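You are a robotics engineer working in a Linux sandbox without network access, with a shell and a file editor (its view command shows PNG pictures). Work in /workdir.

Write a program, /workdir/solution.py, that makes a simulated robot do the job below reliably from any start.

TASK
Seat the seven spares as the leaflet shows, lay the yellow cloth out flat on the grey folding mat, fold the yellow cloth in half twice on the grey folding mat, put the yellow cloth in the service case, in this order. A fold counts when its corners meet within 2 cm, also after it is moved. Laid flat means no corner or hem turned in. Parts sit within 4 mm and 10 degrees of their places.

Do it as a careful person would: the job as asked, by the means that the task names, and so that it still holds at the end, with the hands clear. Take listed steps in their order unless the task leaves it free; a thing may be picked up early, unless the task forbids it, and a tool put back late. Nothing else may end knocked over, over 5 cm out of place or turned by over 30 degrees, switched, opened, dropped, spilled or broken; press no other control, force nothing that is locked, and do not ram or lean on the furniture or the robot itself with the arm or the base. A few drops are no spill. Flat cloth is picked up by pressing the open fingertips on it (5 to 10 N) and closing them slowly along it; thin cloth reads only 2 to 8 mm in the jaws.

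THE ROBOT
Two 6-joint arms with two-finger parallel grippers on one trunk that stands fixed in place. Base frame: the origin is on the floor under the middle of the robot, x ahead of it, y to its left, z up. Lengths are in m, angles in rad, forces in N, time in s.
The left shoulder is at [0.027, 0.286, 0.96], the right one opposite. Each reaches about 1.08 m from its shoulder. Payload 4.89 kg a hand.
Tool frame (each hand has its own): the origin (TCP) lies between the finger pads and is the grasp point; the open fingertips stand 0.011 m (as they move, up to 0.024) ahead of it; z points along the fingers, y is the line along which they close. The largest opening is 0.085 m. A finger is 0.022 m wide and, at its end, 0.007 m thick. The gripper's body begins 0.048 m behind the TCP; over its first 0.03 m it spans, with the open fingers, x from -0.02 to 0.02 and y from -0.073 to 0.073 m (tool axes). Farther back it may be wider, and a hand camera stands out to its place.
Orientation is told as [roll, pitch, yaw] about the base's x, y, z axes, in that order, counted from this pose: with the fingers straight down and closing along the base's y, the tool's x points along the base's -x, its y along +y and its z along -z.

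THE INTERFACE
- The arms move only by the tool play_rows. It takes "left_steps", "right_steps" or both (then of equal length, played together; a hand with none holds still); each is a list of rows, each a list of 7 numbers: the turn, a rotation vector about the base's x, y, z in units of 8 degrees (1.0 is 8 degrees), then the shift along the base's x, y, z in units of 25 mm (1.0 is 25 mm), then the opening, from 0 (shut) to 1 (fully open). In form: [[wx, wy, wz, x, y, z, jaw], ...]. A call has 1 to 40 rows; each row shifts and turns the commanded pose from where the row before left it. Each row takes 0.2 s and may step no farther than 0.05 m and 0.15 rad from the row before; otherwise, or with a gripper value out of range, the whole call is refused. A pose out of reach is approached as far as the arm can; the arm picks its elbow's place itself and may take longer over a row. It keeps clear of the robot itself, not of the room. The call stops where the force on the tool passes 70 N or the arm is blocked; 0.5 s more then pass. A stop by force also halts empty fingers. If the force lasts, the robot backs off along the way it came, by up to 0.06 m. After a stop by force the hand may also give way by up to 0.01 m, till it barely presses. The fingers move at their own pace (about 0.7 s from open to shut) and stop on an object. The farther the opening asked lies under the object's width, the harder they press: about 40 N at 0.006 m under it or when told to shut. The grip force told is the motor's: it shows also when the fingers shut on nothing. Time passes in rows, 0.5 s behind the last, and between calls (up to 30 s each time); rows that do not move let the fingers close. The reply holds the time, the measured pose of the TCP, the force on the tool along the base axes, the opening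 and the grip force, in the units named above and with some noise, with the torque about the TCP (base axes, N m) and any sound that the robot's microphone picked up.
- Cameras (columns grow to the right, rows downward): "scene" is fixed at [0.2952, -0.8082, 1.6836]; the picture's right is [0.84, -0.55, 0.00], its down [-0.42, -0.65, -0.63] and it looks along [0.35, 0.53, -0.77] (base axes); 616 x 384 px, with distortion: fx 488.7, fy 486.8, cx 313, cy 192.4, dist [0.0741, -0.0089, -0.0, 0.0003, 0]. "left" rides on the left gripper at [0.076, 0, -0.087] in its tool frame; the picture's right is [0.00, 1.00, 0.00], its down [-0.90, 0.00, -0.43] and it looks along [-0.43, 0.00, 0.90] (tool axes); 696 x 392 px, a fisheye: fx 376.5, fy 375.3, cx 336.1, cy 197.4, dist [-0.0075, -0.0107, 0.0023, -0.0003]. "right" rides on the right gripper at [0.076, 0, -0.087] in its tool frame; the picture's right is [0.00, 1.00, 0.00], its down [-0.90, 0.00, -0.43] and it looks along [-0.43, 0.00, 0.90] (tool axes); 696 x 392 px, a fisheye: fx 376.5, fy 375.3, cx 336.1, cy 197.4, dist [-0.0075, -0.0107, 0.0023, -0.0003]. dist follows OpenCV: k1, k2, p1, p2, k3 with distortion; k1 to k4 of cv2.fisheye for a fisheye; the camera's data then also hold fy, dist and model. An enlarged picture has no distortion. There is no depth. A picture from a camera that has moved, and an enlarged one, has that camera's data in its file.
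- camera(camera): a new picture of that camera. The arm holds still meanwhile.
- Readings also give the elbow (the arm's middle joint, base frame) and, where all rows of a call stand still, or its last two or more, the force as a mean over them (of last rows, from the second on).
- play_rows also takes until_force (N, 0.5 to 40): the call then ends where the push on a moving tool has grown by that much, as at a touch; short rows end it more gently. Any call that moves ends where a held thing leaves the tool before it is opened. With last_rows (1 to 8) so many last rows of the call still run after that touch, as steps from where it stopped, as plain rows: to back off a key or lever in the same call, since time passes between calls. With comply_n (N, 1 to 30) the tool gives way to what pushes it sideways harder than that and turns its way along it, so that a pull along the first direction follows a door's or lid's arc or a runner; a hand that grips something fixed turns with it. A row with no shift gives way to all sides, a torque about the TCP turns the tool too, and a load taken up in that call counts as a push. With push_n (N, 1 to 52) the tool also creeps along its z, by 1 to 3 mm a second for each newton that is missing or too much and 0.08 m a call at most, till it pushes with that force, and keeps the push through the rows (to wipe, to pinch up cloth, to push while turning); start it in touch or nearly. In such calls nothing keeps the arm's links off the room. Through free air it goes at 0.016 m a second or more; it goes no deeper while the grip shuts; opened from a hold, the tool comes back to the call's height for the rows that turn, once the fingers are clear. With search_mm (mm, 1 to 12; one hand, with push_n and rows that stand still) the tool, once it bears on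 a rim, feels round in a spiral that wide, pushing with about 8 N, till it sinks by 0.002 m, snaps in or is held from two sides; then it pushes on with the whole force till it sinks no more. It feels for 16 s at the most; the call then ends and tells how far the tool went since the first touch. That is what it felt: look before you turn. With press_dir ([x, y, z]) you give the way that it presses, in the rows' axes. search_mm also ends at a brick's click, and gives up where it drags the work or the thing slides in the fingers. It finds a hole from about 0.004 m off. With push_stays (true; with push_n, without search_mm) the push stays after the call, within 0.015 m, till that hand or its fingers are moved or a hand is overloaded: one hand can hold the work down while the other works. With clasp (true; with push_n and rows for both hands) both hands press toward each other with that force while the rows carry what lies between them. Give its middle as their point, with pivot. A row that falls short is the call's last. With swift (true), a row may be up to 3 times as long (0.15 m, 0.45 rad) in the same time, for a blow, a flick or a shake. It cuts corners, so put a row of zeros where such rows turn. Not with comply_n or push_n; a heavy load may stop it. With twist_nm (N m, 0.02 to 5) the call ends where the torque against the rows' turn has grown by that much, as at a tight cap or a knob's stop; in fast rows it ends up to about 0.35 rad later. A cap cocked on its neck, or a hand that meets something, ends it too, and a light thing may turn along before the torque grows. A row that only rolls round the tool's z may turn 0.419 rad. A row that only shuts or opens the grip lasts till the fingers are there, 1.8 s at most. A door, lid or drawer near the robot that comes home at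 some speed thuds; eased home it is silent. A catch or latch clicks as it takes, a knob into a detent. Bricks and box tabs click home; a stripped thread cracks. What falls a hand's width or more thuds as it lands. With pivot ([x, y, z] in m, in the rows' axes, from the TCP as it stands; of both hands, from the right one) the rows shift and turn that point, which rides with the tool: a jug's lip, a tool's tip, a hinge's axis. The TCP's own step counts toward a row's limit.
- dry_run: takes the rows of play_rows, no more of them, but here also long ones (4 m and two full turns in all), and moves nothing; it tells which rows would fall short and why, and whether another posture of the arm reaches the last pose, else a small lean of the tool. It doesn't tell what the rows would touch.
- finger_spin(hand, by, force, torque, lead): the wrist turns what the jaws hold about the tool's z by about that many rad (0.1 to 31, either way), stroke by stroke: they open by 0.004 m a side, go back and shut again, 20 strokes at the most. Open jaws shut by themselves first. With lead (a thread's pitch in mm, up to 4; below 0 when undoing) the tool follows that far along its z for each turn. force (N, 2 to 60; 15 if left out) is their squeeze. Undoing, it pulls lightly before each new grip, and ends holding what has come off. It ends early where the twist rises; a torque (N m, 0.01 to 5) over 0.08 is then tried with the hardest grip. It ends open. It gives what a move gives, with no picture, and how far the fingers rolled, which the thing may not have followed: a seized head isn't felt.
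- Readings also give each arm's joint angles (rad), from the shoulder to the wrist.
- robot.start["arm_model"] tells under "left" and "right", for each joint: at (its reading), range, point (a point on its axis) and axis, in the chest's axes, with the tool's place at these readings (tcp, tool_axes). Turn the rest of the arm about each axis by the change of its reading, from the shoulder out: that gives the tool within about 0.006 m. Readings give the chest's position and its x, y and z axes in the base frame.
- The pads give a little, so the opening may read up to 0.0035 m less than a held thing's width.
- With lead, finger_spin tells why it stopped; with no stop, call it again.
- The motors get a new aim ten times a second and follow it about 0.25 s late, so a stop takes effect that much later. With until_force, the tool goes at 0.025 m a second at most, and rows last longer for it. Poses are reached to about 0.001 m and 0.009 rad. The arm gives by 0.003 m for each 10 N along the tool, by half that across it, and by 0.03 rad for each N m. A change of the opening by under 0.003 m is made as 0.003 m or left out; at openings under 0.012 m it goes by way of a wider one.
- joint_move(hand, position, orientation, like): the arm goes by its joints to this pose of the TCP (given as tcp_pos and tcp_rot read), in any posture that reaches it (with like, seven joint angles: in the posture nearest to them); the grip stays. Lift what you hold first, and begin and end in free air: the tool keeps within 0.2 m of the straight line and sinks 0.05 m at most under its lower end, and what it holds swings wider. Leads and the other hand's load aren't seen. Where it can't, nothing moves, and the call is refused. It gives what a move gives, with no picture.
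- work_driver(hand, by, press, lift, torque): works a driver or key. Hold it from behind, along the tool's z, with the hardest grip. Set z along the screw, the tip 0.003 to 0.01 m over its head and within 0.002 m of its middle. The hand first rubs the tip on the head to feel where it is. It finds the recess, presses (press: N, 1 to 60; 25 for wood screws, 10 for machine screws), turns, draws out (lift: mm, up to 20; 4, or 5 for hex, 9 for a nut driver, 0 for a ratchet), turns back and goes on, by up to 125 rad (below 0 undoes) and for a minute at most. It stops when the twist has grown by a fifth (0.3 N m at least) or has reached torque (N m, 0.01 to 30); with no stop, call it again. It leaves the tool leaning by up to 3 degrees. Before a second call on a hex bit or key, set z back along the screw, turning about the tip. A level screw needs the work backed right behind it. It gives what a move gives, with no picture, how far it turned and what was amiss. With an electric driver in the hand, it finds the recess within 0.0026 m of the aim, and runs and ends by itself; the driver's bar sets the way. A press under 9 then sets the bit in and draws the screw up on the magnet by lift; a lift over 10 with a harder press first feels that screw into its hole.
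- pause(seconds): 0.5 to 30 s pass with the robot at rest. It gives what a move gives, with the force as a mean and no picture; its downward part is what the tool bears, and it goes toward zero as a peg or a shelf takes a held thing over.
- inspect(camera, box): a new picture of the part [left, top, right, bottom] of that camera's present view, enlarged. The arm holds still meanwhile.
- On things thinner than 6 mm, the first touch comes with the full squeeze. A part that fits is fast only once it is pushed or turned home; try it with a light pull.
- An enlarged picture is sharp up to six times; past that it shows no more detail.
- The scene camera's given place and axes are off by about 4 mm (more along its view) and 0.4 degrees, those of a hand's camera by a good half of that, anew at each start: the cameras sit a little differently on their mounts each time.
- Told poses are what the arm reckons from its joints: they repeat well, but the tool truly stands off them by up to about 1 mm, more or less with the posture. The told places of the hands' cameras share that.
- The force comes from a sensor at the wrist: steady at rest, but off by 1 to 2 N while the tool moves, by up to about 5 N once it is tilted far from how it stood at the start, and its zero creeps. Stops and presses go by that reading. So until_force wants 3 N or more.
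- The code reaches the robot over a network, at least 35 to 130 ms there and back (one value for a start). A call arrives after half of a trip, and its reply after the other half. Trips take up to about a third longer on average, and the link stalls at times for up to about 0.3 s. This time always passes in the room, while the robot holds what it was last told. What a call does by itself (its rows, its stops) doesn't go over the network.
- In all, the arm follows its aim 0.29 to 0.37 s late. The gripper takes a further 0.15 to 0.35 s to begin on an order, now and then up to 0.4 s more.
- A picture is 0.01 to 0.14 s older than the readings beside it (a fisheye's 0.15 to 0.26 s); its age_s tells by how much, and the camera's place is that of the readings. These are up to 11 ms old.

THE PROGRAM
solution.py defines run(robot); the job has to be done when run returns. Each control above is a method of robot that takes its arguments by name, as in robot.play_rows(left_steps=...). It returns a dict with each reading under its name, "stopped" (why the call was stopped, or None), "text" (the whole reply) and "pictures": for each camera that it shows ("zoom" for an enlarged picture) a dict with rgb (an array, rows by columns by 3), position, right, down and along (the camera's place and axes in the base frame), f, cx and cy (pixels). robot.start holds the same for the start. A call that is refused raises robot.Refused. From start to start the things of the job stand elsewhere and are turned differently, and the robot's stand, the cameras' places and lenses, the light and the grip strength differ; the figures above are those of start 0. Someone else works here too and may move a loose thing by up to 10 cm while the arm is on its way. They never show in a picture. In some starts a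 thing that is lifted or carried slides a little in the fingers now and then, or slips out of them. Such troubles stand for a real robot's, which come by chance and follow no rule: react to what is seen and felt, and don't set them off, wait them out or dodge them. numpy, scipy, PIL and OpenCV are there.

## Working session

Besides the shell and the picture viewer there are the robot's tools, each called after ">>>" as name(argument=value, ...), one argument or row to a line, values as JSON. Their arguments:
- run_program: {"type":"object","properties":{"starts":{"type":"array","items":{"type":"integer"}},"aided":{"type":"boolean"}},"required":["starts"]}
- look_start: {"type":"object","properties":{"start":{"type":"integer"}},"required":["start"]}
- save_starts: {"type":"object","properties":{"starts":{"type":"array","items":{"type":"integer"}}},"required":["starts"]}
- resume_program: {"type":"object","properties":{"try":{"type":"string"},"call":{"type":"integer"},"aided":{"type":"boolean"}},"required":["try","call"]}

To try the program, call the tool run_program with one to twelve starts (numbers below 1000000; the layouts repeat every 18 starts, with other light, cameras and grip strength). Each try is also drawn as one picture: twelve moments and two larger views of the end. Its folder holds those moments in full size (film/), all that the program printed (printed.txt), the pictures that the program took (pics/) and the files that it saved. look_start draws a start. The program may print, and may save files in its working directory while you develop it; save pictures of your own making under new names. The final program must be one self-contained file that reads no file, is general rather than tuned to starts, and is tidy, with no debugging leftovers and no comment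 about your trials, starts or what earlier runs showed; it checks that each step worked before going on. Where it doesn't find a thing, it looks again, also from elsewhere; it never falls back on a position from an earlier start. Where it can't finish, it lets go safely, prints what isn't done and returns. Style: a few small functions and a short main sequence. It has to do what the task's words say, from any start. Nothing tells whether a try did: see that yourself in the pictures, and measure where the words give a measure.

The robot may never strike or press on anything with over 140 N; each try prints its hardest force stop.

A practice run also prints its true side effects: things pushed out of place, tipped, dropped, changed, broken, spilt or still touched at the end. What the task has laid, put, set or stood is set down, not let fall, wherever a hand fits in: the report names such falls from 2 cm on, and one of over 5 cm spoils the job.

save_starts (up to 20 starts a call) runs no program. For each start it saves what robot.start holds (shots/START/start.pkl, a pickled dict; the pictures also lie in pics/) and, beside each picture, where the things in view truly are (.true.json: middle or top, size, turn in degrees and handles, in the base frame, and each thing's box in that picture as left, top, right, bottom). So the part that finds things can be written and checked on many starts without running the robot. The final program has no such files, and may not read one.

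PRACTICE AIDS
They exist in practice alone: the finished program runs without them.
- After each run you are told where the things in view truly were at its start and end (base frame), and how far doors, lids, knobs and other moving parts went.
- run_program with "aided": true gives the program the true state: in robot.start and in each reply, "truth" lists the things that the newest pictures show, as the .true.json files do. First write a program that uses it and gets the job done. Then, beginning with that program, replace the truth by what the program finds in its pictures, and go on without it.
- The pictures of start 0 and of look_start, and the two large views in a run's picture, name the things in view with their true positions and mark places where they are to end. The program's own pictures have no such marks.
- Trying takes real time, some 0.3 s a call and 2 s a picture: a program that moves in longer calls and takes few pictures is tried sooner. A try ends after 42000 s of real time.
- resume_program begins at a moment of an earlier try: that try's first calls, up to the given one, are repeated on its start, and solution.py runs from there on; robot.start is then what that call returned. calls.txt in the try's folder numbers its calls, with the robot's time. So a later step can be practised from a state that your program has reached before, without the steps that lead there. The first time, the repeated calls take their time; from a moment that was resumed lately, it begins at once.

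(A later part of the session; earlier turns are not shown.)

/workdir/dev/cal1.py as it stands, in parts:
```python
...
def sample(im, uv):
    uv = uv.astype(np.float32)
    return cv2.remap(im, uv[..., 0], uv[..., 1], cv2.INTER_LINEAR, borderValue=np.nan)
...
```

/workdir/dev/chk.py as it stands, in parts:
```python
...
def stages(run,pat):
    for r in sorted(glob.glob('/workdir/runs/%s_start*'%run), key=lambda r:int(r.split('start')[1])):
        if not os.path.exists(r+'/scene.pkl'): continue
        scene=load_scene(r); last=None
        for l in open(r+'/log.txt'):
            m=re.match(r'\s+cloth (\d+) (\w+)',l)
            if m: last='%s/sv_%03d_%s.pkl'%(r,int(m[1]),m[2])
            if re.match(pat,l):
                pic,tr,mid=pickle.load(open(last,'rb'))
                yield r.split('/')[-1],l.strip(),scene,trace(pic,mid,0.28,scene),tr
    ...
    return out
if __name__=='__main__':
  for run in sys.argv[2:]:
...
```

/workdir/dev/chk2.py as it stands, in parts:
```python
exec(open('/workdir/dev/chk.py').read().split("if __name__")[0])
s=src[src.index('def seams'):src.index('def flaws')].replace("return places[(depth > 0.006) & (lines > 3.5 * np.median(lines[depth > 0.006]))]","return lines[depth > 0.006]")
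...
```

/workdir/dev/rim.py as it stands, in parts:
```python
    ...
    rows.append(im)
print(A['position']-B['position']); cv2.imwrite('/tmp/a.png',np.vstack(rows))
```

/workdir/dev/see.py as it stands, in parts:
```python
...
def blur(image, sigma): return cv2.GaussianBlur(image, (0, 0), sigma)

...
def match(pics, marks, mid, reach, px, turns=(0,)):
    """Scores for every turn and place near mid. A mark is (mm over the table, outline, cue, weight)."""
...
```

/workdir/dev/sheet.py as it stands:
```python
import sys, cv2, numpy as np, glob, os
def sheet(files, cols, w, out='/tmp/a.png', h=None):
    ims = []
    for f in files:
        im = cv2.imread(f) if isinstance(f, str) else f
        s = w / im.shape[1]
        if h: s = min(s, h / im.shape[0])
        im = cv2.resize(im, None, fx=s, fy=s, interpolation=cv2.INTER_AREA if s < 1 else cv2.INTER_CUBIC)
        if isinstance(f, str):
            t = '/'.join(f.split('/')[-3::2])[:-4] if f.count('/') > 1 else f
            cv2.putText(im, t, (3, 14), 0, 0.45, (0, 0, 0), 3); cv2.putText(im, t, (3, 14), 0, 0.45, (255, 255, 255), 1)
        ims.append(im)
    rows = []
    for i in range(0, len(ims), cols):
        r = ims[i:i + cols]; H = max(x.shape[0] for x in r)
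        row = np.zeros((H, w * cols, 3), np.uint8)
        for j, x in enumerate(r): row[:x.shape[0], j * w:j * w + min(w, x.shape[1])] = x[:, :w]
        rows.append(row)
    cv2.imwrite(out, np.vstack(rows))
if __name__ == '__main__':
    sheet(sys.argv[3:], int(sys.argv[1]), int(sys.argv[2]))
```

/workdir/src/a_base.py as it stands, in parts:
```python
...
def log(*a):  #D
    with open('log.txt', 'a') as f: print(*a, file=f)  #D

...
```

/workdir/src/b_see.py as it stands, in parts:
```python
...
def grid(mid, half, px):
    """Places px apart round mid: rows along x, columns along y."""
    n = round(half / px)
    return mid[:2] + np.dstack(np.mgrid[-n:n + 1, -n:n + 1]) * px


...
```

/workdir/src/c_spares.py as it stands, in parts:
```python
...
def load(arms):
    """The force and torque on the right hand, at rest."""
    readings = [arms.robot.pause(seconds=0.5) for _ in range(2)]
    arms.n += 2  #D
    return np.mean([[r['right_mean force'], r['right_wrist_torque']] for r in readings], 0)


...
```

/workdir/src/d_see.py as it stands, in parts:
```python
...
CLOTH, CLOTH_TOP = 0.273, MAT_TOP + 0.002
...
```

```bash
cd /workdir && cat > dev/f1.py <<'EOF'
import sys,glob,re,numpy as np,pickle
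for run in sys.argv[1:]:
  for r in sorted(glob.glob('runs/%s_start*'%run), key=lambda r:int(r.split('start')[1])):
    s=int(r.split('start')[1]); C=None; F=None; t=''
    try: mat=pickle.load(open(r+'/scene.pkl','rb'))[0]
    except Exception: mat=[0,0]
    for l in open(r+'/log.txt'):
        m=re.match(r'\s+cloth \d+ \w+ area \S+ \S+ (\[\[.*\]\])',l)
        if m: C=np.array(eval(m[1]))
        if re.match('FLAT|START',l): F=C; t=''
        if ' tighten ' in l: t+=l.split('tighten')[1].split()[0][0]
        if l.startswith('FOLD1') and F is not None:
            k={n:np.argmax((F-F.mean(0))[:,:2]@v) for n,v in dict(nl=(-1,1),nr=(-1,-1),fl=(1,1),fr=(1,-1)).items()}
            d=lambda a,b:((C[k[a]]-C[k[b]])*1000).round().astype(int)
            print(run,s,'L%2d'%(s%18),l.split()[1].ljust(4),'near top-bottom',str(d('nr','nl')).ljust(14),'far',str(d('fr','fl')).ljust(14),'hang t/b %3.0f %3.0f'%tuple((mat[0]-0.218-C[[k['nr'],k['nl']],0])*1000),'z %3.0f %3.0f'%tuple((C[[k['nr'],k['nl']],2]-0.743)*1000),'tight',t.ljust(3),'flat z',((F[[k['nr'],k['fr'],k['fl'],k['nl']],2]-0.743)*1000).round().astype(int))
EOF
python3 dev/f1.py 107 128 133
```

```text
107 90 L 0 1    near top-bottom [-2 -4  3]     far [-3  1  3]     hang t/b  22  20 z  -2  -5 tight     flat z [4 3 0 0]
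107 91 L 1 1    near top-bottom [-28 -36 -17]  far [-2  0  5]     hang t/b   7 -21 z -18  -1 tight     flat z [ 0  0 11  0]
107 92 L 2 1    near top-bottom [  2 -26   2]  far [3 0 1]        hang t/b  13  15 z -11 -13 tight     flat z [0 0 7 0]
107 93 L 3 1    near top-bottom [-3 -2  1]     far [-5  1  2]     hang t/b  18  15 z  -9 -10 tight     flat z [0 1 4 0]
107 94 L 4 1    near top-bottom [1 1 3]        far [ 3 -3  1]     hang t/b  17  18 z  -7 -10 tight     flat z [0 0 4 0]
107 95 L 5 1    near top-bottom [-8 -7  9]     far [-3  2  5]     hang t/b  17   9 z  -6 -15 tight     flat z [0 6 0 8]
107 97 L 7 1    near top-bottom [0 2 5]        far [-8  9 11]     hang t/b  20  20 z  -2  -7 tight     flat z [6 8 4 0]
107 98 L 8 1    near top-bottom [-8  5 -1]     far [-15 -27   5]  hang t/b  23  15 z -15 -14 tight     flat z [2 5 3 3]
107 99 L 9 1    near top-bottom [-2 -1  0]     far [-1 -2 10]     hang t/b  18  16 z -10 -10 tight     flat z [0 1 8 0]
107 103 L13 1    near top-bottom [6 5 7]        far [3 0 5]        hang t/b  11  17 z  -6 -13 tight     flat z [0 0 7 0]
107 104 L14 1    near top-bottom [-10  -5  14]  far [6 2 6]        hang t/b  16   6 z  -2 -16 tight     flat z [ 1  0  6 14]
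128 108 L 0 1    near top-bottom [-5  1 -1]     far [-9 -4  3]     hang t/b  15  10 z  -7  -6 tight     flat z [0 1 4 0]
128 109 L 1 None near top-bottom [-9  2 -5]     far [-13 -14   4]  hang t/b  14   5 z  -9  -4 tight     flat z [0 4 2 4]
128 110 L 2 1    near top-bottom [0 1 3]        far [ 2 -4  7]     hang t/b  15  15 z  -6  -9 tight     flat z [0 0 8 0]
128 111 L 3 1    near top-bottom [-15   0  -6]  far [-11  -5   2]  hang t/b  11  -4 z  -8  -2 tight     flat z [0 0 9 1]
128 112 L 4 1    near top-bottom [-1  1  1]     far [-3 -5  0]     hang t/b  18  17 z  -2  -3 tight     flat z [0 0 3 0]
128 113 L 5 1    near top-bottom [-2  2  3]     far [-4 -5  6]     hang t/b  15  13 z  -6  -9 tight l   flat z [0 5 0 4]
128 115 L 7 1    near top-bottom [-5 -1  2]     far [-2 -4  0]     hang t/b  20  15 z   2   0 tight lr  flat z [0 0 0 0]
128 116 L 8 1    near top-bottom [-7 -1 -3]     far [-6 -5  4]     hang t/b  19  12 z  -8  -5 tight     flat z [0 1 8 0]
128 117 L 9 1    near top-bottom [-5 -1  1]     far [ -2 -10   2]  hang t/b  20  15 z  -3  -4 tight     flat z [0 1 6 0]
128 120 L12 1    near top-bottom [1 1 2]        far [-1 -5  4]     hang t/b  14  15 z  -5  -7 tight     flat z [0 1 0 0]
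128 121 L13 1    near top-bottom [-4 -1  0]     far [-14   6  14]  hang t/b  12   8 z  -4  -4 tight l   flat z [ 0 11  0  0]
128 122 L14 1    near top-bottom [-4  0  2]     far [-3 -2  4]     hang t/b  20  16 z  -4  -6 tight     flat z [1 0 7 0]
133 127 L 1 None near top-bottom [-14   7   0]  far [-14 -33  -4]  hang t/b  24  10 z  -9  -9 tight lr  flat z [4 0 4 4]
133 129 L 3 None near top-bottom [ -8  13 -15]  far [-13  -4   7]  hang t/b  25  17 z -16  -1 tight r   flat z [0 0 9 0]
133 129 L 3 1    near top-bottom [-2 -1  4]     far [-2 -2  0]     hang t/b  16  14 z  -7 -11 tight     flat z [0 0 6 3]
133 132 L 6 1    near top-bottom [-4 -5  0]     far [-8  3 14]     hang t/b  19  15 z  -5  -5 tight     flat z [ 0 10  3  0]
133 134 L 8 1    near top-bottom [-2 -4  1]     far [-8  0  5]     hang t/b  15  13 z  -8  -9 tight l   flat z [0 2 6 3]
133 134 L 8 1    near top-bottom [-8 -1 10]     far [-6  0 10]     hang t/b  20  12 z  -2 -12 tight lr  flat z [5 6 0 5]
133 136 L10 1    near top-bottom [-6  0  5]     far [-8 -4  0]     hang t/b  18  12 z  -2  -7 tight     flat z [0 0 0 6]
133 137 L11 None near top-bottom [-13   8   1]  far [-7 -1  2]     hang t/b  27  14 z  -5  -6 tight l   flat z [6 1 3 0]
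133 137 L11 None near top-bottom [ 2  8 15]     far [-1  5  1]     hang t/b   9  11 z  16   1 tight     flat z [10  0  1  3]
133 141 L15 1    near top-bottom [-5  0  0]     far [-7 -2 -2]     hang t/b  18  13 z  -4  -4 tight     flat z [0 0 0 0]
133 142 L16 None near top-bottom [ 5 -7  7]     far [13 27  6]     hang t/b   9  14 z  -3 -10 tight l   flat z [0 0 8 9]
133 143 L17 1    near top-bottom [1 1 7]        far [-4  1 13]     hang t/b   3   4 z   9   2 tight lr  flat z [ 4 11  3  2]
133 146 L 2 1    near top-bottom [-1  2  3]     far [1 0 2]        hang t/b  17  16 z  -1  -4 tight r   flat z [2 0 0 0]
133 153 L 9 1    near top-bottom [3 3 5]        far [-1 -3  6]     hang t/b  16  19 z   3  -2 tight     flat z [5 4 2 0]
```

```bash
cd /workdir && cat > dev/flatv.py <<'EOF'
exec(open('/workdir/dev/chk.py').read().split("if __name__")[0])
ims=[]
for run,s in [a.split(':') for a in sys.argv[2:]]:
    r='/workdir/runs/%s_start%s'%(run,s); last=None
    for l in open(r+'/log.txt'):
        m=re.match(r'\s+cloth (\d+) (\w+)',l)
        if m: last='%s/sv_%03d_%s.pkl'%(r,int(m[1]),m[2])
        if re.match(sys.argv[1],l): break
    pic,tr,mid=pickle.load(open(last,'rb'))
    im=np.nan_to_num(sample(pic,grid(mid,0.16,0.0005),CLOTH_TOP)); g=im[...,:2].mean(-1); m=np.median(g[200:440,200:440])
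    g=np.clip(128+(blur(g,1.5)-m)/m*700,0,255).astype(np.uint8); cv2.putText(g,run+':'+s,(10,30),0,1,0,3); ims.append(g)
while len(ims)%3: ims.append(ims[0]*0)
cv2.imwrite('/tmp/a.png',np.vstack([np.hstack(ims[i:i+3]) for i in range(0,len(ims),3)]))
EOF
python3 dev/flatv.py FLAT 107:98 133:127 133:142 128:109 133:129 133:137
```

```text
(no output)
```

View /tmp/a.png

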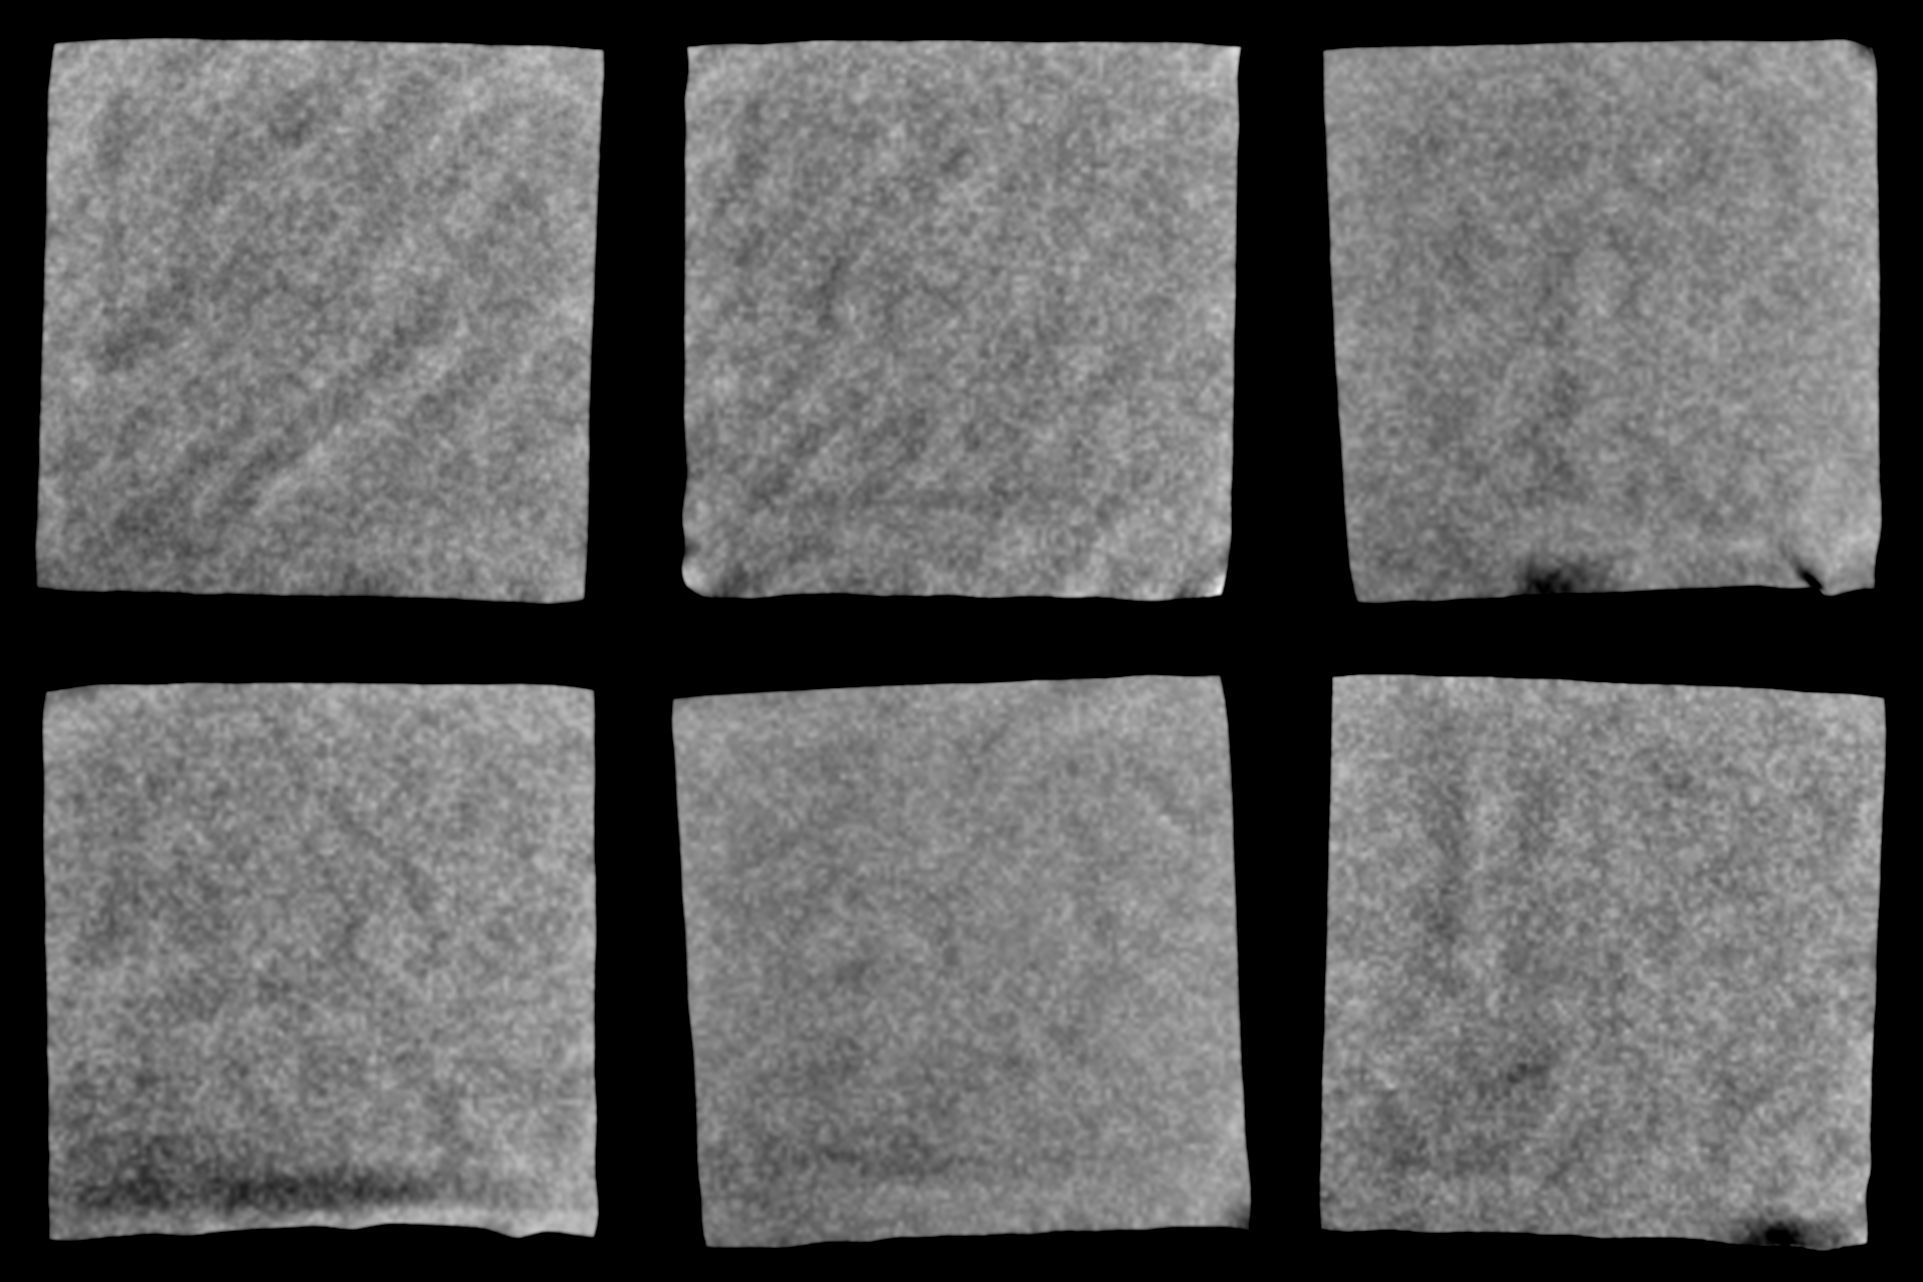

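```bash
cd /workdir && cat dev/story.py | head -40; cat > dev/seq.py <<'EOF'
import sys,glob,re
for r in sorted(glob.glob('runs/%s_start*'%sys.argv[1]), key=lambda r:int(r.split('start')[1])):
    if sys.argv[2:] and r.split('start')[1] not in sys.argv[2:]: continue
    s=int(r.split('start')[1]); out='%d L%d:'%(s,s%18); prev=''; on=False
    for l in open(r+'/log.txt'):
        m=re.match(r'\s+cloth (\d+) (\w+) area (\S+)',l); t=''
        if m: on=True; t=' .%s'%m[3][2:] if m[3][0]=='0' else ' 1.'; t=t if m[2]=='left' else ''
        elif not on: continue
        elif ' trailed ' in l: t=' T' + ('' if 'w=0.0000' not in l else 'x')
        elif ' taut ' in l and 'left' in l: t=' LAY'
        elif ' hung ' in l and 'left' in l: t=' TURN'
        elif ' slid ' in l and 'left' in l: t='s'
        elif l.startswith('   visit'): t='v'
        elif l.startswith('   pluck'): t=' PLUCK'
        elif l.startswith('SMOOTH'): t='S'
        elif re.match('FLAT|FOLD|STOW',l): w=l.split(); t=' **%s%s@%s**'%(w[0],'' if w[0]=='FLAT' else '='+w[1],w[-1])
        elif 'STOPPED' in l: t='!'
        elif 'LANDED' in l: t='^'
        out+=t
    print(out)
EOF
python3 dev/seq.py 133; python3 dev/seq.py 128
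```

```text
import sys, re, glob
for d in sorted(glob.glob('runs/%s_start*' % sys.argv[1]), key=lambda d: int(d.split('start')[1])):
    if len(sys.argv) > 2 and d.split('start')[1] not in sys.argv[2:]: continue
    s = int(d.split('start')[1]); o = ''; last = ''
    try: L = open(d + '/log.txt').read().split('\n')
    except FileNotFoundError: continue
    for l in L:
        w = l.split()
        if not w: continue
        wid = lambda: '%.1f' % (1000 * float(re.search(r'w=([\d.]+)', l).group(1)))
        if l.startswith('VARIANT'): o += '{' + l[8:] + '} '
        elif l.startswith('SEAT'): o += 's' if w[-1] == 'True' else 'S'
        elif re.search(r'laid +left', l): o += 'LAY(%s:%s) ' % (w[0], w[1].split('(')[0])
        elif ' trailed ' in l: o += 'trail '
        elif w[0] == 'overhang': o += 'oh' + l.split('overhang ')[1].split(']')[0].replace(' ', '') + '] '
        elif re.search(r' faces\d* +left', l): o += 'f%s:%s/' % (re.search(r'faces(\d*)', l).group(1), wid())
        elif re.search(r' faces\d* +right', l): o += wid() + ' '
        elif re.search(r' (pinch|hung|stowed) +right', l) and last.startswith('FOLD2'): o += 'p' + wid() + ' '
        elif w[0] == 'visit': o += 'v%s ' % l.split(']')[1].split()[1]
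        elif w[0] == 'GAPS' and pending:
            g = eval(l.split('GAPS')[1].split('2d')[0]); z = re.sub(r'[ .]+', ' ', l.split(' z ')[1].split(']')[0][1:]).strip()
            o += {'SMO': 'min%d z[%s] ' % (min(g), z), 'FLA': '\n      ', 'FOL': ('%s ' % sorted(g)[:2] if last == 'FOLD1' else '**%d** ' % max(g)) + 'z[%s] ' % z, 'STO': '**%d** z[%s]\n      ' % (max(g), z)}[last[:3]]; pending = False
        elif w[0] == 'STOPPED': o += 'STOP(%s) ' % w[1]
        elif w[0] == 'SHORT': o += 'short(%s) ' % w[1]
        elif w[0] == 'SOUND': o += 'SOUND(%s) ' % w[1]
        elif l.startswith('Traceback'): o += 'BUG '
        elif l.startswith('not done'): o += 'NOT DONE '
        elif l.startswith(('SMOOTH', 'FLAT', 'FOLD', 'STOW')): last = w[0]; pending = True; o += '%s%s(%s:%ss) ' % (w[0], '=' + w[1] if w[0][:2] in ('FO', 'ST') else '', w[-2], w[-1])
        if not last: pending = False
    print('%d/L%d' % (s, s % 18), o.rstrip())
127 L1: .21 T .31 T .33 T .47 T .39 T .45 T .42 T .50 T .39 T LAY .94ss TURN 1.vvv 1.v 1.v! 1.Ss TURN 1.vv! 1.v 1.v 1.Ss TURN 1.vv 1.v 1.Ss TURN 1.v 1.S **FLAT@1277** .53 **FOLD1=None@1318** .53 T .43 T LAY .83ss TURN 1.v 1.vv 1.v 1.Ss TURN
129 L3: .18 T .27 T .29 T .34 T .44 T LAY .94ss TURN 1.vvv 1.vvv 1.vv 1.Ss TURN 1.S **FLAT@943** .51 **FOLD1=None@988** .51 T .46 T .38 T .38 T .63ss TURN .76s TURN .99vv 1.vv .99S **FLAT@1353** .51 **FOLD1=1@1400** .27 **FOLD2=2@1454** **STOW=3@1490**
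132 L6: .23 T .37 T .50 T LAY .41 T .38 T LAY .90ss TURN 1.v 1.v 1.Ss TURN 1.v 1.v 1.S **FLAT@844** .52 **FOLD1=1@881** .26 **FOLD2=2@926** **STOW=3@964**
134 L8: .20 T LAY .35 T LAY .74 .74 LAY .90s TURN 1.v 1.Ss TURN 1.v 1.vv 1.S **FLAT@775** .52 **FOLD1=1@816** .27 **FOLD2=None@865** .27 T .27 T .25 T .39 T LAY .44 T .36 T LAY .63s .66 LAY .72s TURN 1.v 1.Ss TURN 1.S **FLAT@1403** .52 **FOLD1=1@1444** .27 **FOLD2=2@1484** **STOW=3@1521**
136 L10: .28 T .37 T .27 T .40 T LAY .42 T LAY .88s TURN 1.Ss TURN 1.v 1.v 1.Ss TURN 1.S **FLAT@927** .52 **FOLD1=1@964** .26 **FOLD2=2@1010** **STOW=None@1047** PLUCK T .30 T .49 T .26 T .50 T LAY .95s TURN 1.v 1.Sssss .95 LAY 1.ssss TURN
137 L11: .24 T .32 T LAY .75s TURN 1.Ss TURN 1.v! 1.S **FLAT@623** .52 **FOLD1=None@670** .52 T .36 T .47 T .46 T LAY .53 T LAY .75s TURN .99vvvv 1.v 1.v 1.Ss TURN 1.v 1.vv 1.Ss TURN 1.v 1.v! 1.v! 1.S **FLAT@1322**! .51 **FOLD1=None@1358** .51 T LAY .71s TURN 1.v 1.vv! 1.v! 1.Ss TURN
139 L13: .27 T .41 T .35 T .40 T LAY .62s .61 LAY .34 T LAY .66 LAY .88s TURN .92s TURN .90s TURN .91s TURN .90s .85 T LAY .81s .92 LAY .86s TURN .89 T LAY .42 T .39 T LAY .38 T .32 T .39 T .29 T LAY
141 L15: .25 T .41 T LAY .93s TURN 1.v 1.Ss TURN 1.v 1.v 1.S **FLAT@725** .52 **FOLD1=1@761** .27 **FOLD2=2@802** **STOW=3@840**
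142 L16: .29 T .31 T .33 T .52 T .44 T .28 T! LAY .29 T LAY .41 T LAY .79s TURN 1.v 1.v 1.v 1.Ss TURN 1.vvv 1.v 1.S **FLAT@1050** .52 **FOLD1=None@1091** .53 T .31 T LAY .94s TURN 1.v 1.vvv 1.v! 1.Ss TURN 1.v 1.vv 1.v 1.Ss TURN
143 L17: .21 T LAY .61^ .60^ .61 LAY .58 .58 LAY .56 T .39 T LAY .37 T .31 T .40 T .44 T .36 T LAY .77^ .77 LAY .77 LAY .98 LAY .98vvvvv .99vv 1.v 1.S LAY .99vvv 1.vv 1.v 1.S **FLAT@1375** .52 **FOLD1=1@1421** .26 **FOLD2=None@1464** .26 T .26 T! LAY
146 L2: .29 T .44 T LAY .64s TURN .98v!v .98Ss TURN 1.S **FLAT@692** .52 **FOLD1=1@736** .26 **FOLD2=2@776** **STOW=3@813**
153 L9: .23 .21 T .32 T .44 T .42 T LAY .92ss TURN 1.v 1.Ss TURN 1.v 1.Sss TURN 1.S **FLAT@870** .51 **FOLD1=1@907** .26 **FOLD2=2@952** **STOW=3@990**
108 L0: .21 T .40 T LAY .90s TURN 1.vvv 1.v 1.Ss TURN 1.S **FLAT@372** .52 **FOLD1=1@407** .27 **FOLD2=2@450** **STOW=3@491**
109 L1: .21 T .32 T LAY .85ss TURN 1.vv 1.vvv 1.v 1.Ss TURN 1.S **FLAT@405** .52 **FOLD1=None@447** .27 **FOLD2=2@502** **STOW=None@536**
110 L2: .29 T .57 LAY .84s TURN 1.v 1.v 1.v 1.Ss TURN 1.v 1.v 1.S **FLAT@343** .52 **FOLD1=1@379** .26 **FOLD2=2@419** **STOW=3@450**
111 L3: .18 T .34 T .37 T .37 T .32 .32 T .29 T LAY .97s TURN 1.v 1.v 1.v 1.Ss TURN 1.v 1.vv 1.v 1.S **FLAT@613** .52 **FOLD1=1@654** .26 **FOLD2=2@714** **STOW=None@753**
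112 L4: .24 T .41 T LAY 1.s TURN 1.v!v!vvvv 1.Sss TURN 1.v 1.S **FLAT@390** .52 **FOLD1=1@424** .26 **FOLD2=2@465** **STOW=3@498**
113 L5: .29 T! LAY .97s TURN 1.v 1.v 1.v! 1.Ss TURN 1.S **FLAT@315** .52 **FOLD1=1@356** .27 **FOLD2=2@397** **STOW=3@429**
115 L7: .31 T LAY .81 LAY .75s TURN 1.Sssss .99 LAY 1.s TURN 1.v 1.v! 1.v 1.Sss TURN 1.S **FLAT@516** .52 **FOLD1=1@558** .26 **FOLD2=2@600** **STOW=3@634**
116 L8: .20 T .38 T LAY .94ss TURN 1.v 1.Sss TURN 1.v! 1.v 1.S **FLAT@379** .52 **FOLD1=1@416** .26 **FOLD2=2@467** **STOW=3@501**
117 L9: .23 .21 T .41 T .32 T LAY .84s TURN 1.Sss TURN 1.v 1.S **FLAT@424** .51 **FOLD1=1@458** .26 **FOLD2=2@500** **STOW=None@532**
120 L12: .28 T LAY .91ss TURN 1.v 1.v 1.v 1.Ss TURN 1.S **FLAT@308** .52 **FOLD1=1@346** .26 **FOLD2=2@388** **STOW=3@421**
121 L13: .27 T .48 T .36 T .47 T LAY .36 T LAY .89s TURN 1.v 1.Ss TURN 1.v 1.vv 1.v 1.S **FLAT@562** .52 **FOLD1=1@605** .26 **FOLD2=2@658** **STOW=3@692**
122 L14: .19 .20 T .34 T LAY 1.s TURN 1.v 1.Ss TURN 1.v 1.S **FLAT@370** .52 **FOLD1=1@405** .27 **FOLD2=2@448** **STOW=3@480**
```

```bash
cd /workdir && for s in 127 142; do echo == $s; grep -e '^   cloth' -e neighbour -e '^   corner' -e trailed runs/133_start$s/log.txt | head -36 | sed 's/ \+/ /g; s/np.float64//g; s/np.int64//g; s/array//g' | sed -E 's/^( cloth [0-9]+ \w+ area [0-9.]+).*/\1/; s/.*trailed (\w+).*w=([0-9.]+).*/ T \1 \2/' | cut -c1-150 | tr '\n' '|' | sed 's/| corner/\n corner/g'; echo; done; python3 dev/sheet.py 9 212 $(ls runs/133_start127/sv_*_left.jpg runs/133_start127/sv_*_right.jpg | sort | head -18) $(ls runs/133_start139/sv_*_left.jpg runs/133_start139/sv_*_right.jpg | sort | head -45)
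```

```text
== 127
 cloth 275 left area 0.21
 corner ((0.23606376348018263), 1, {'left': (Tip(at=([0.7806, 0.2935]), out=([-0.3762, -0.9265]), flaw=(0.23606376348018215), index=(237)), (-22.09994| T left 0.0032| cloth 287 right area 0.28| cloth 295 left area 0.31
 corner ((-12.392787965789367), 0, {'left': (Tip(at=([0.6862, 0.1621]), out=([-0.908 , -0.4189]), flaw=(1.2393896409548097), index=(166)), (-65.237021| T left 0.0024| cloth 307 right area 0.30| cloth 315 left area 0.33
 corner ((-12.25042838360214), 1, {'left': (Tip(at=([0.7204, 0.1618]), out=([ 0.2869, -0.958 ]), flaw=(1.0604482615901425), index=(96)), (16.674117591| T left 0.0024| cloth 327 right area 0.44| cloth 335 left area 0.47
 corner ((-12.939362831799622), 0, {'left': (Tip(at=([0.7317, 0.1528]), out=([-0.4946, -0.8691]), flaw=(0.7483921680826984), index=(275)), (-29.644729| T left 0.0032| cloth 348 right area 0.35| cloth 356 left area 0.39
 corner ((-12.55553078781514), 1, {'left': (Tip(at=([0.7492, 0.1584]), out=([ 0.0117, -0.9999]), flaw=(0.748474310179334), index=(101)), (0.6708254385| T left 0.0036| cloth 368 right area 0.40| cloth 376 left area 0.45
 corner ((-12.493435136270106), 3, {'left': (Tip(at=([0.8095, 0.1566]), out=([ 0.7347, -0.6784]), flaw=(1.120281865190761), index=(241)), (47.27867580| T left 0.0028| cloth 388 right area 0.40| cloth 396 left area 0.42
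 corner ((-13.08340748762879), 3, {'left': (Tip(at=([0.8926, 0.1814]), out=([ 0.9723, -0.2339]), flaw=(0.7619882145249242), index=(296)), (76.47295527| T left 0.0028| cloth 409 right area 0.49| neighbour Tip(at=([0.9036, 0.2112]), out=([0.9514, 0.308 ]), flaw=1.5, index=0) 107.94027353698169 6.0| cloth 417 left area 0.50
 corner ((-12.922051320962519), 2, {'left': (Tip(at=([0.8601, 0.1354]), out=([ 0.4434, -0.8963]), flaw=(2.407457322551043), index=(277)), (26.31890186| T left 0.0036| cloth 429 right area 0.36| cloth 437 left area 0.39
 corner ((-11.159869753537144), 1, {'left': (Tip(at=([0.7127, 0.153 ]), out=([ 0.0796, -0.9968]), flaw=(2.650978211348839), index=(45)), (4.5646650413| T left 0.0024|
== 142
 cloth 246 left area 0.29
 corner ((0.3043171140285614), 0, {'left': (Tip(at=([0.7832, 0.1788]), out=([-0.8604, -0.5096]), flaw=(0.3043171140285614), index=(164)), (-59.3638515| T left 0.0021| cloth 258 right area 0.27| cloth 266 left area 0.31
 corner ((-12.77743971866039), 1, {'left': (Tip(at=([0.8023, 0.112 ]), out=([ 0.7675, -0.641 ]), flaw=(0.3691886381556005), index=(123)), (50.13369965| T left 0.0015| cloth 278 right area 0.32| cloth 286 left area 0.33
 corner ((-12.5983536640448), 1, {'left': (Tip(at=([0.7269, 0.1067]), out=([ 0.0637, -0.998 ]), flaw=(0.7483049783855747), index=(78)), (3.65416686962| T left 0.0027| cloth 298 right area 0.50| cloth 306 left area 0.52
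 corner ((-12.871491118595952), 0, {'left': (Tip(at=([0.6882, 0.1147]), out=([-0.7234, -0.6904]), flaw=(0.44472441093934645), index=(64)), (-46.337271| T left 0.0024| cloth 318 right area 0.42| cloth 326 left area 0.44
 corner ((-11.338628079469744), 0, {'left': (Tip(at=([0.6234, 0.1562]), out=([-0.9731, -0.2305]), flaw=(1.3191194899044214), index=(0)), (-76.67164096| T left 0.0024| cloth 338 right area 0.27| cloth 346 left area 0.28
 corner ((-12.334207732403467), 1, {'left': (Tip(at=([0.7527, 0.1062]), out=([ 0.1833, -0.9831]), flaw=(0.9091109512143315), index=(75)), (10.56014971| T left 0.0012| cloth 366 right area 0.37| neighbour Tip(at=([0.6919, 0.1359]), out=([-0.8439, -0.5366]), flaw=(0.9508347804595242), index=(1)) 122.45028630748686 0.0| cloth 385 left area 0.29
 corner ((0.2858594792889345), 6, {'left': (Tip(at=([0.6646, 0.0638]), out=([0.3436, 0.9391]), flaw=(0.28585947928893357), index=(788)), (-20.09722271| T left 0.0021| cloth 397 right area 0.37| neighbour Tip(at=([0.7257, 0.1343]), out=([-0.6114, -0.7913]), flaw=1.5, index=0) 142.30588133101855 0.0| cloth 416 left area 0.41
 corner ((1.9170947332791899), 4, {'left': (Tip(at=([0.9334, 0.2171]), out=([0.5928, 0.8053]), flaw=(1.9170947332791899), index=(491)), (-36.358564942| T left 0.0021| cloth 429 right area 0.46| neighbour Tip(at=([0.7081, 0.1283]), out=([-0.8875, -0.4607]), flaw=1.5, index=0) 117.43461639854894 0.0| cloth 447 left area 0.79|
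```

View /tmp/a.png

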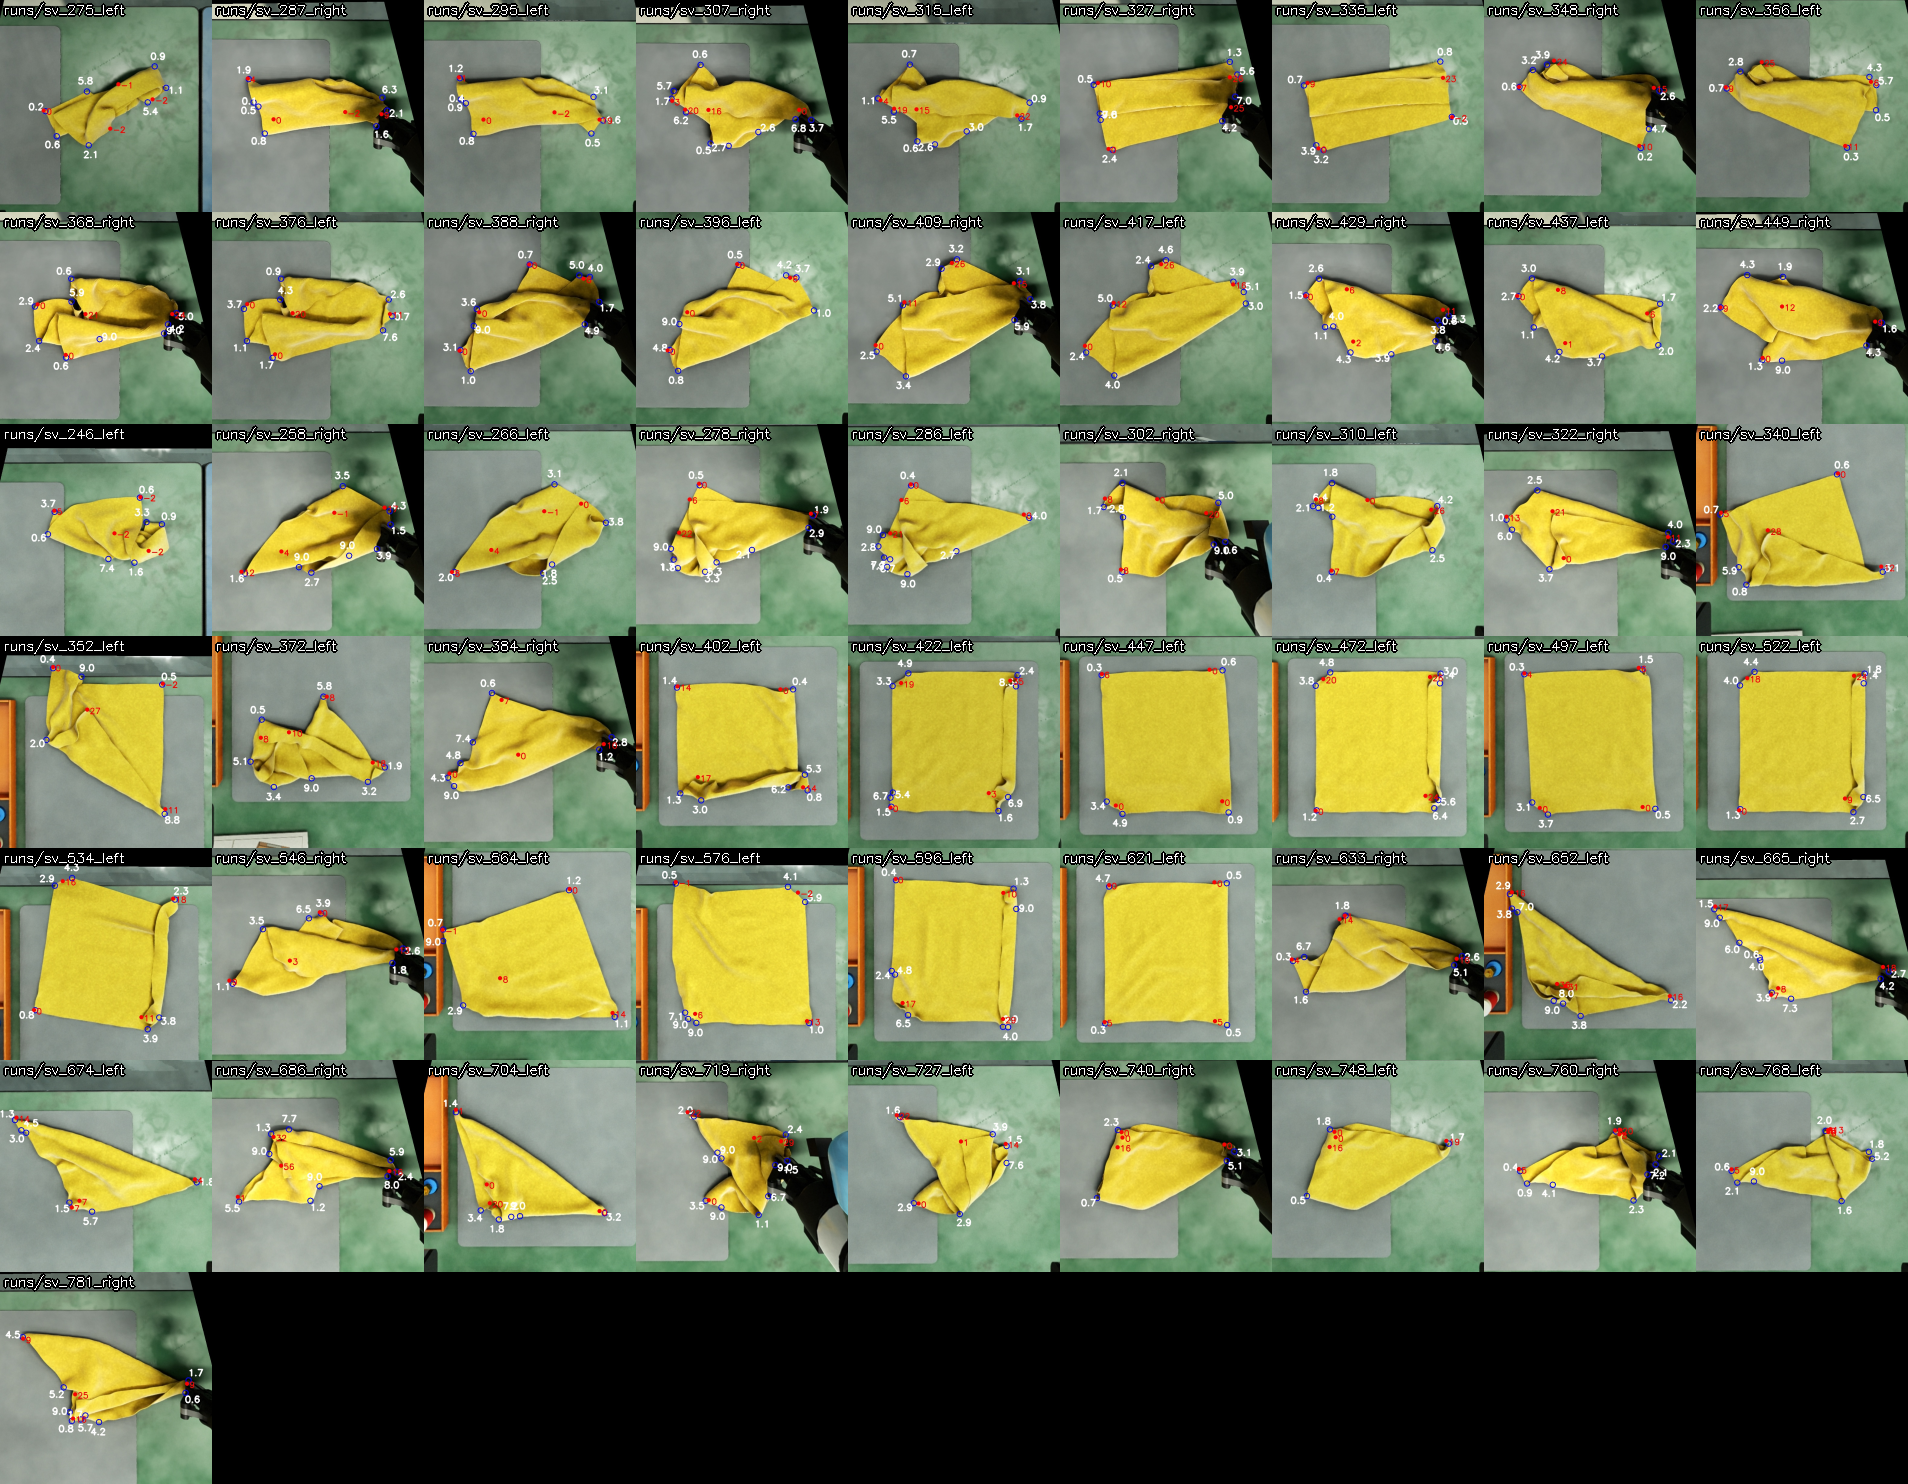

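```bash
cd /workdir && python3 dev/sheet.py 4 470 $(ls runs/133_start134/sv_*faces.jpg | awk -F_ '$3>441 && $3<460') $(ls runs/133_start134/sv_*over.jpg | head -1) runs/133_start134/sv_442_f0_s.jpg $(ls runs/128_start109/sv_*faces.jpg | tail -2) runs/128_start109/sv_*over.jpg runs/128_start109/sv_*f0_s.jpg $(ls runs/133_start141/sv_*faces.jpg | tail -2) runs/133_start141/sv_*over.jpg runs/133_start141/sv_*f0_s.jpg; grep -A8 '^FOLD1' runs/133_start134/log.txt | head -12 | cut -c1-200
```

```text
FOLD1 1 441 816
   GAPS [274, 268, 5, 9, 276, 266] 2d [274, 268, 4, 8, 276, 266] z [ 0. -9. -8.  5.] 0.53
   side 443 f0 [[[0.832, -0.121, 0.743], [0.558, -0.117, 0.734], [0.556, -0.121, 0.735], [0.824, -0.121, 0.748]]]
448  843s(1474) faces45  left  p=[0.5529 0.0006 0.7665] a=[-90.  20.  45.] w=0.0028 F=[-0.8 -0.2  0.5] g=30 T=[-0.07 -0.2   0.07]
448  843s(1474) faces45  right p=[ 0.5532 -0.1169  0.7667] a=[ 90.  20. -45.] w=0.0092 F=[ 4.1  2.1 -4.4] g=29 T=[ 0.03 -0.04 -0.01]
   snap 450 faces 0.52 [[0.832, -0.121, 0.743], [0.565, -0.11, 0.754], [0.562, -0.12, 0.752], [0.822, -0.122, 0.747]]
   snap 452 faces 0.52 [[0.832, -0.121, 0.743], [0.565, -0.11, 0.754], [0.562, -0.12, 0.752], [0.822, -0.122, 0.747]]
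453  852s(1513) over     left  p=[ 0.8194 -0.0023  0.7791] a=[-90.  20. -18.] w=0.0024 F=[-0.1 -1.  -0.7] g=30 T=[ 0.04  0.03 -0.03]
453  852s(1513) over     right p=[ 0.8198 -0.1195  0.7798] a=[90. 20. 18.] w=0.0092 F=[ 1.1 -2.1 -0.7] g=30 T=[ 0.23  0.21 -0.04]
--
FOLD1 1 730 1444
   GAPS [12, 13, 273, 271, 279, 266] 2d [6, 8, 273, 271, 279, 265] z [  4.  14.  -2. -12.] 0.53[ WARN:0@0.023] global loadsave.cpp:275 findDecoder imread_('runs/133_start134/sv_442_f0_s.jpg'): can't open/read file: check file path/integrity
Traceback (most recent call last):
  File "/workdir/dev/sheet.py", line 21, in <module>
    sheet(sys.argv[3:], int(sys.argv[1]), int(sys.argv[2]))
    ~~~~~^^^^^^^^^^^^^^^^^^^^^^^^^^^^^^^^^^^^^^^^^^^^^^^^^^
  File "/workdir/dev/sheet.py", line 6, in sheet
    s = w / im.shape[1]
            ^^^^^^^^
AttributeError: 'NoneType' object has no attribute 'shape'
```

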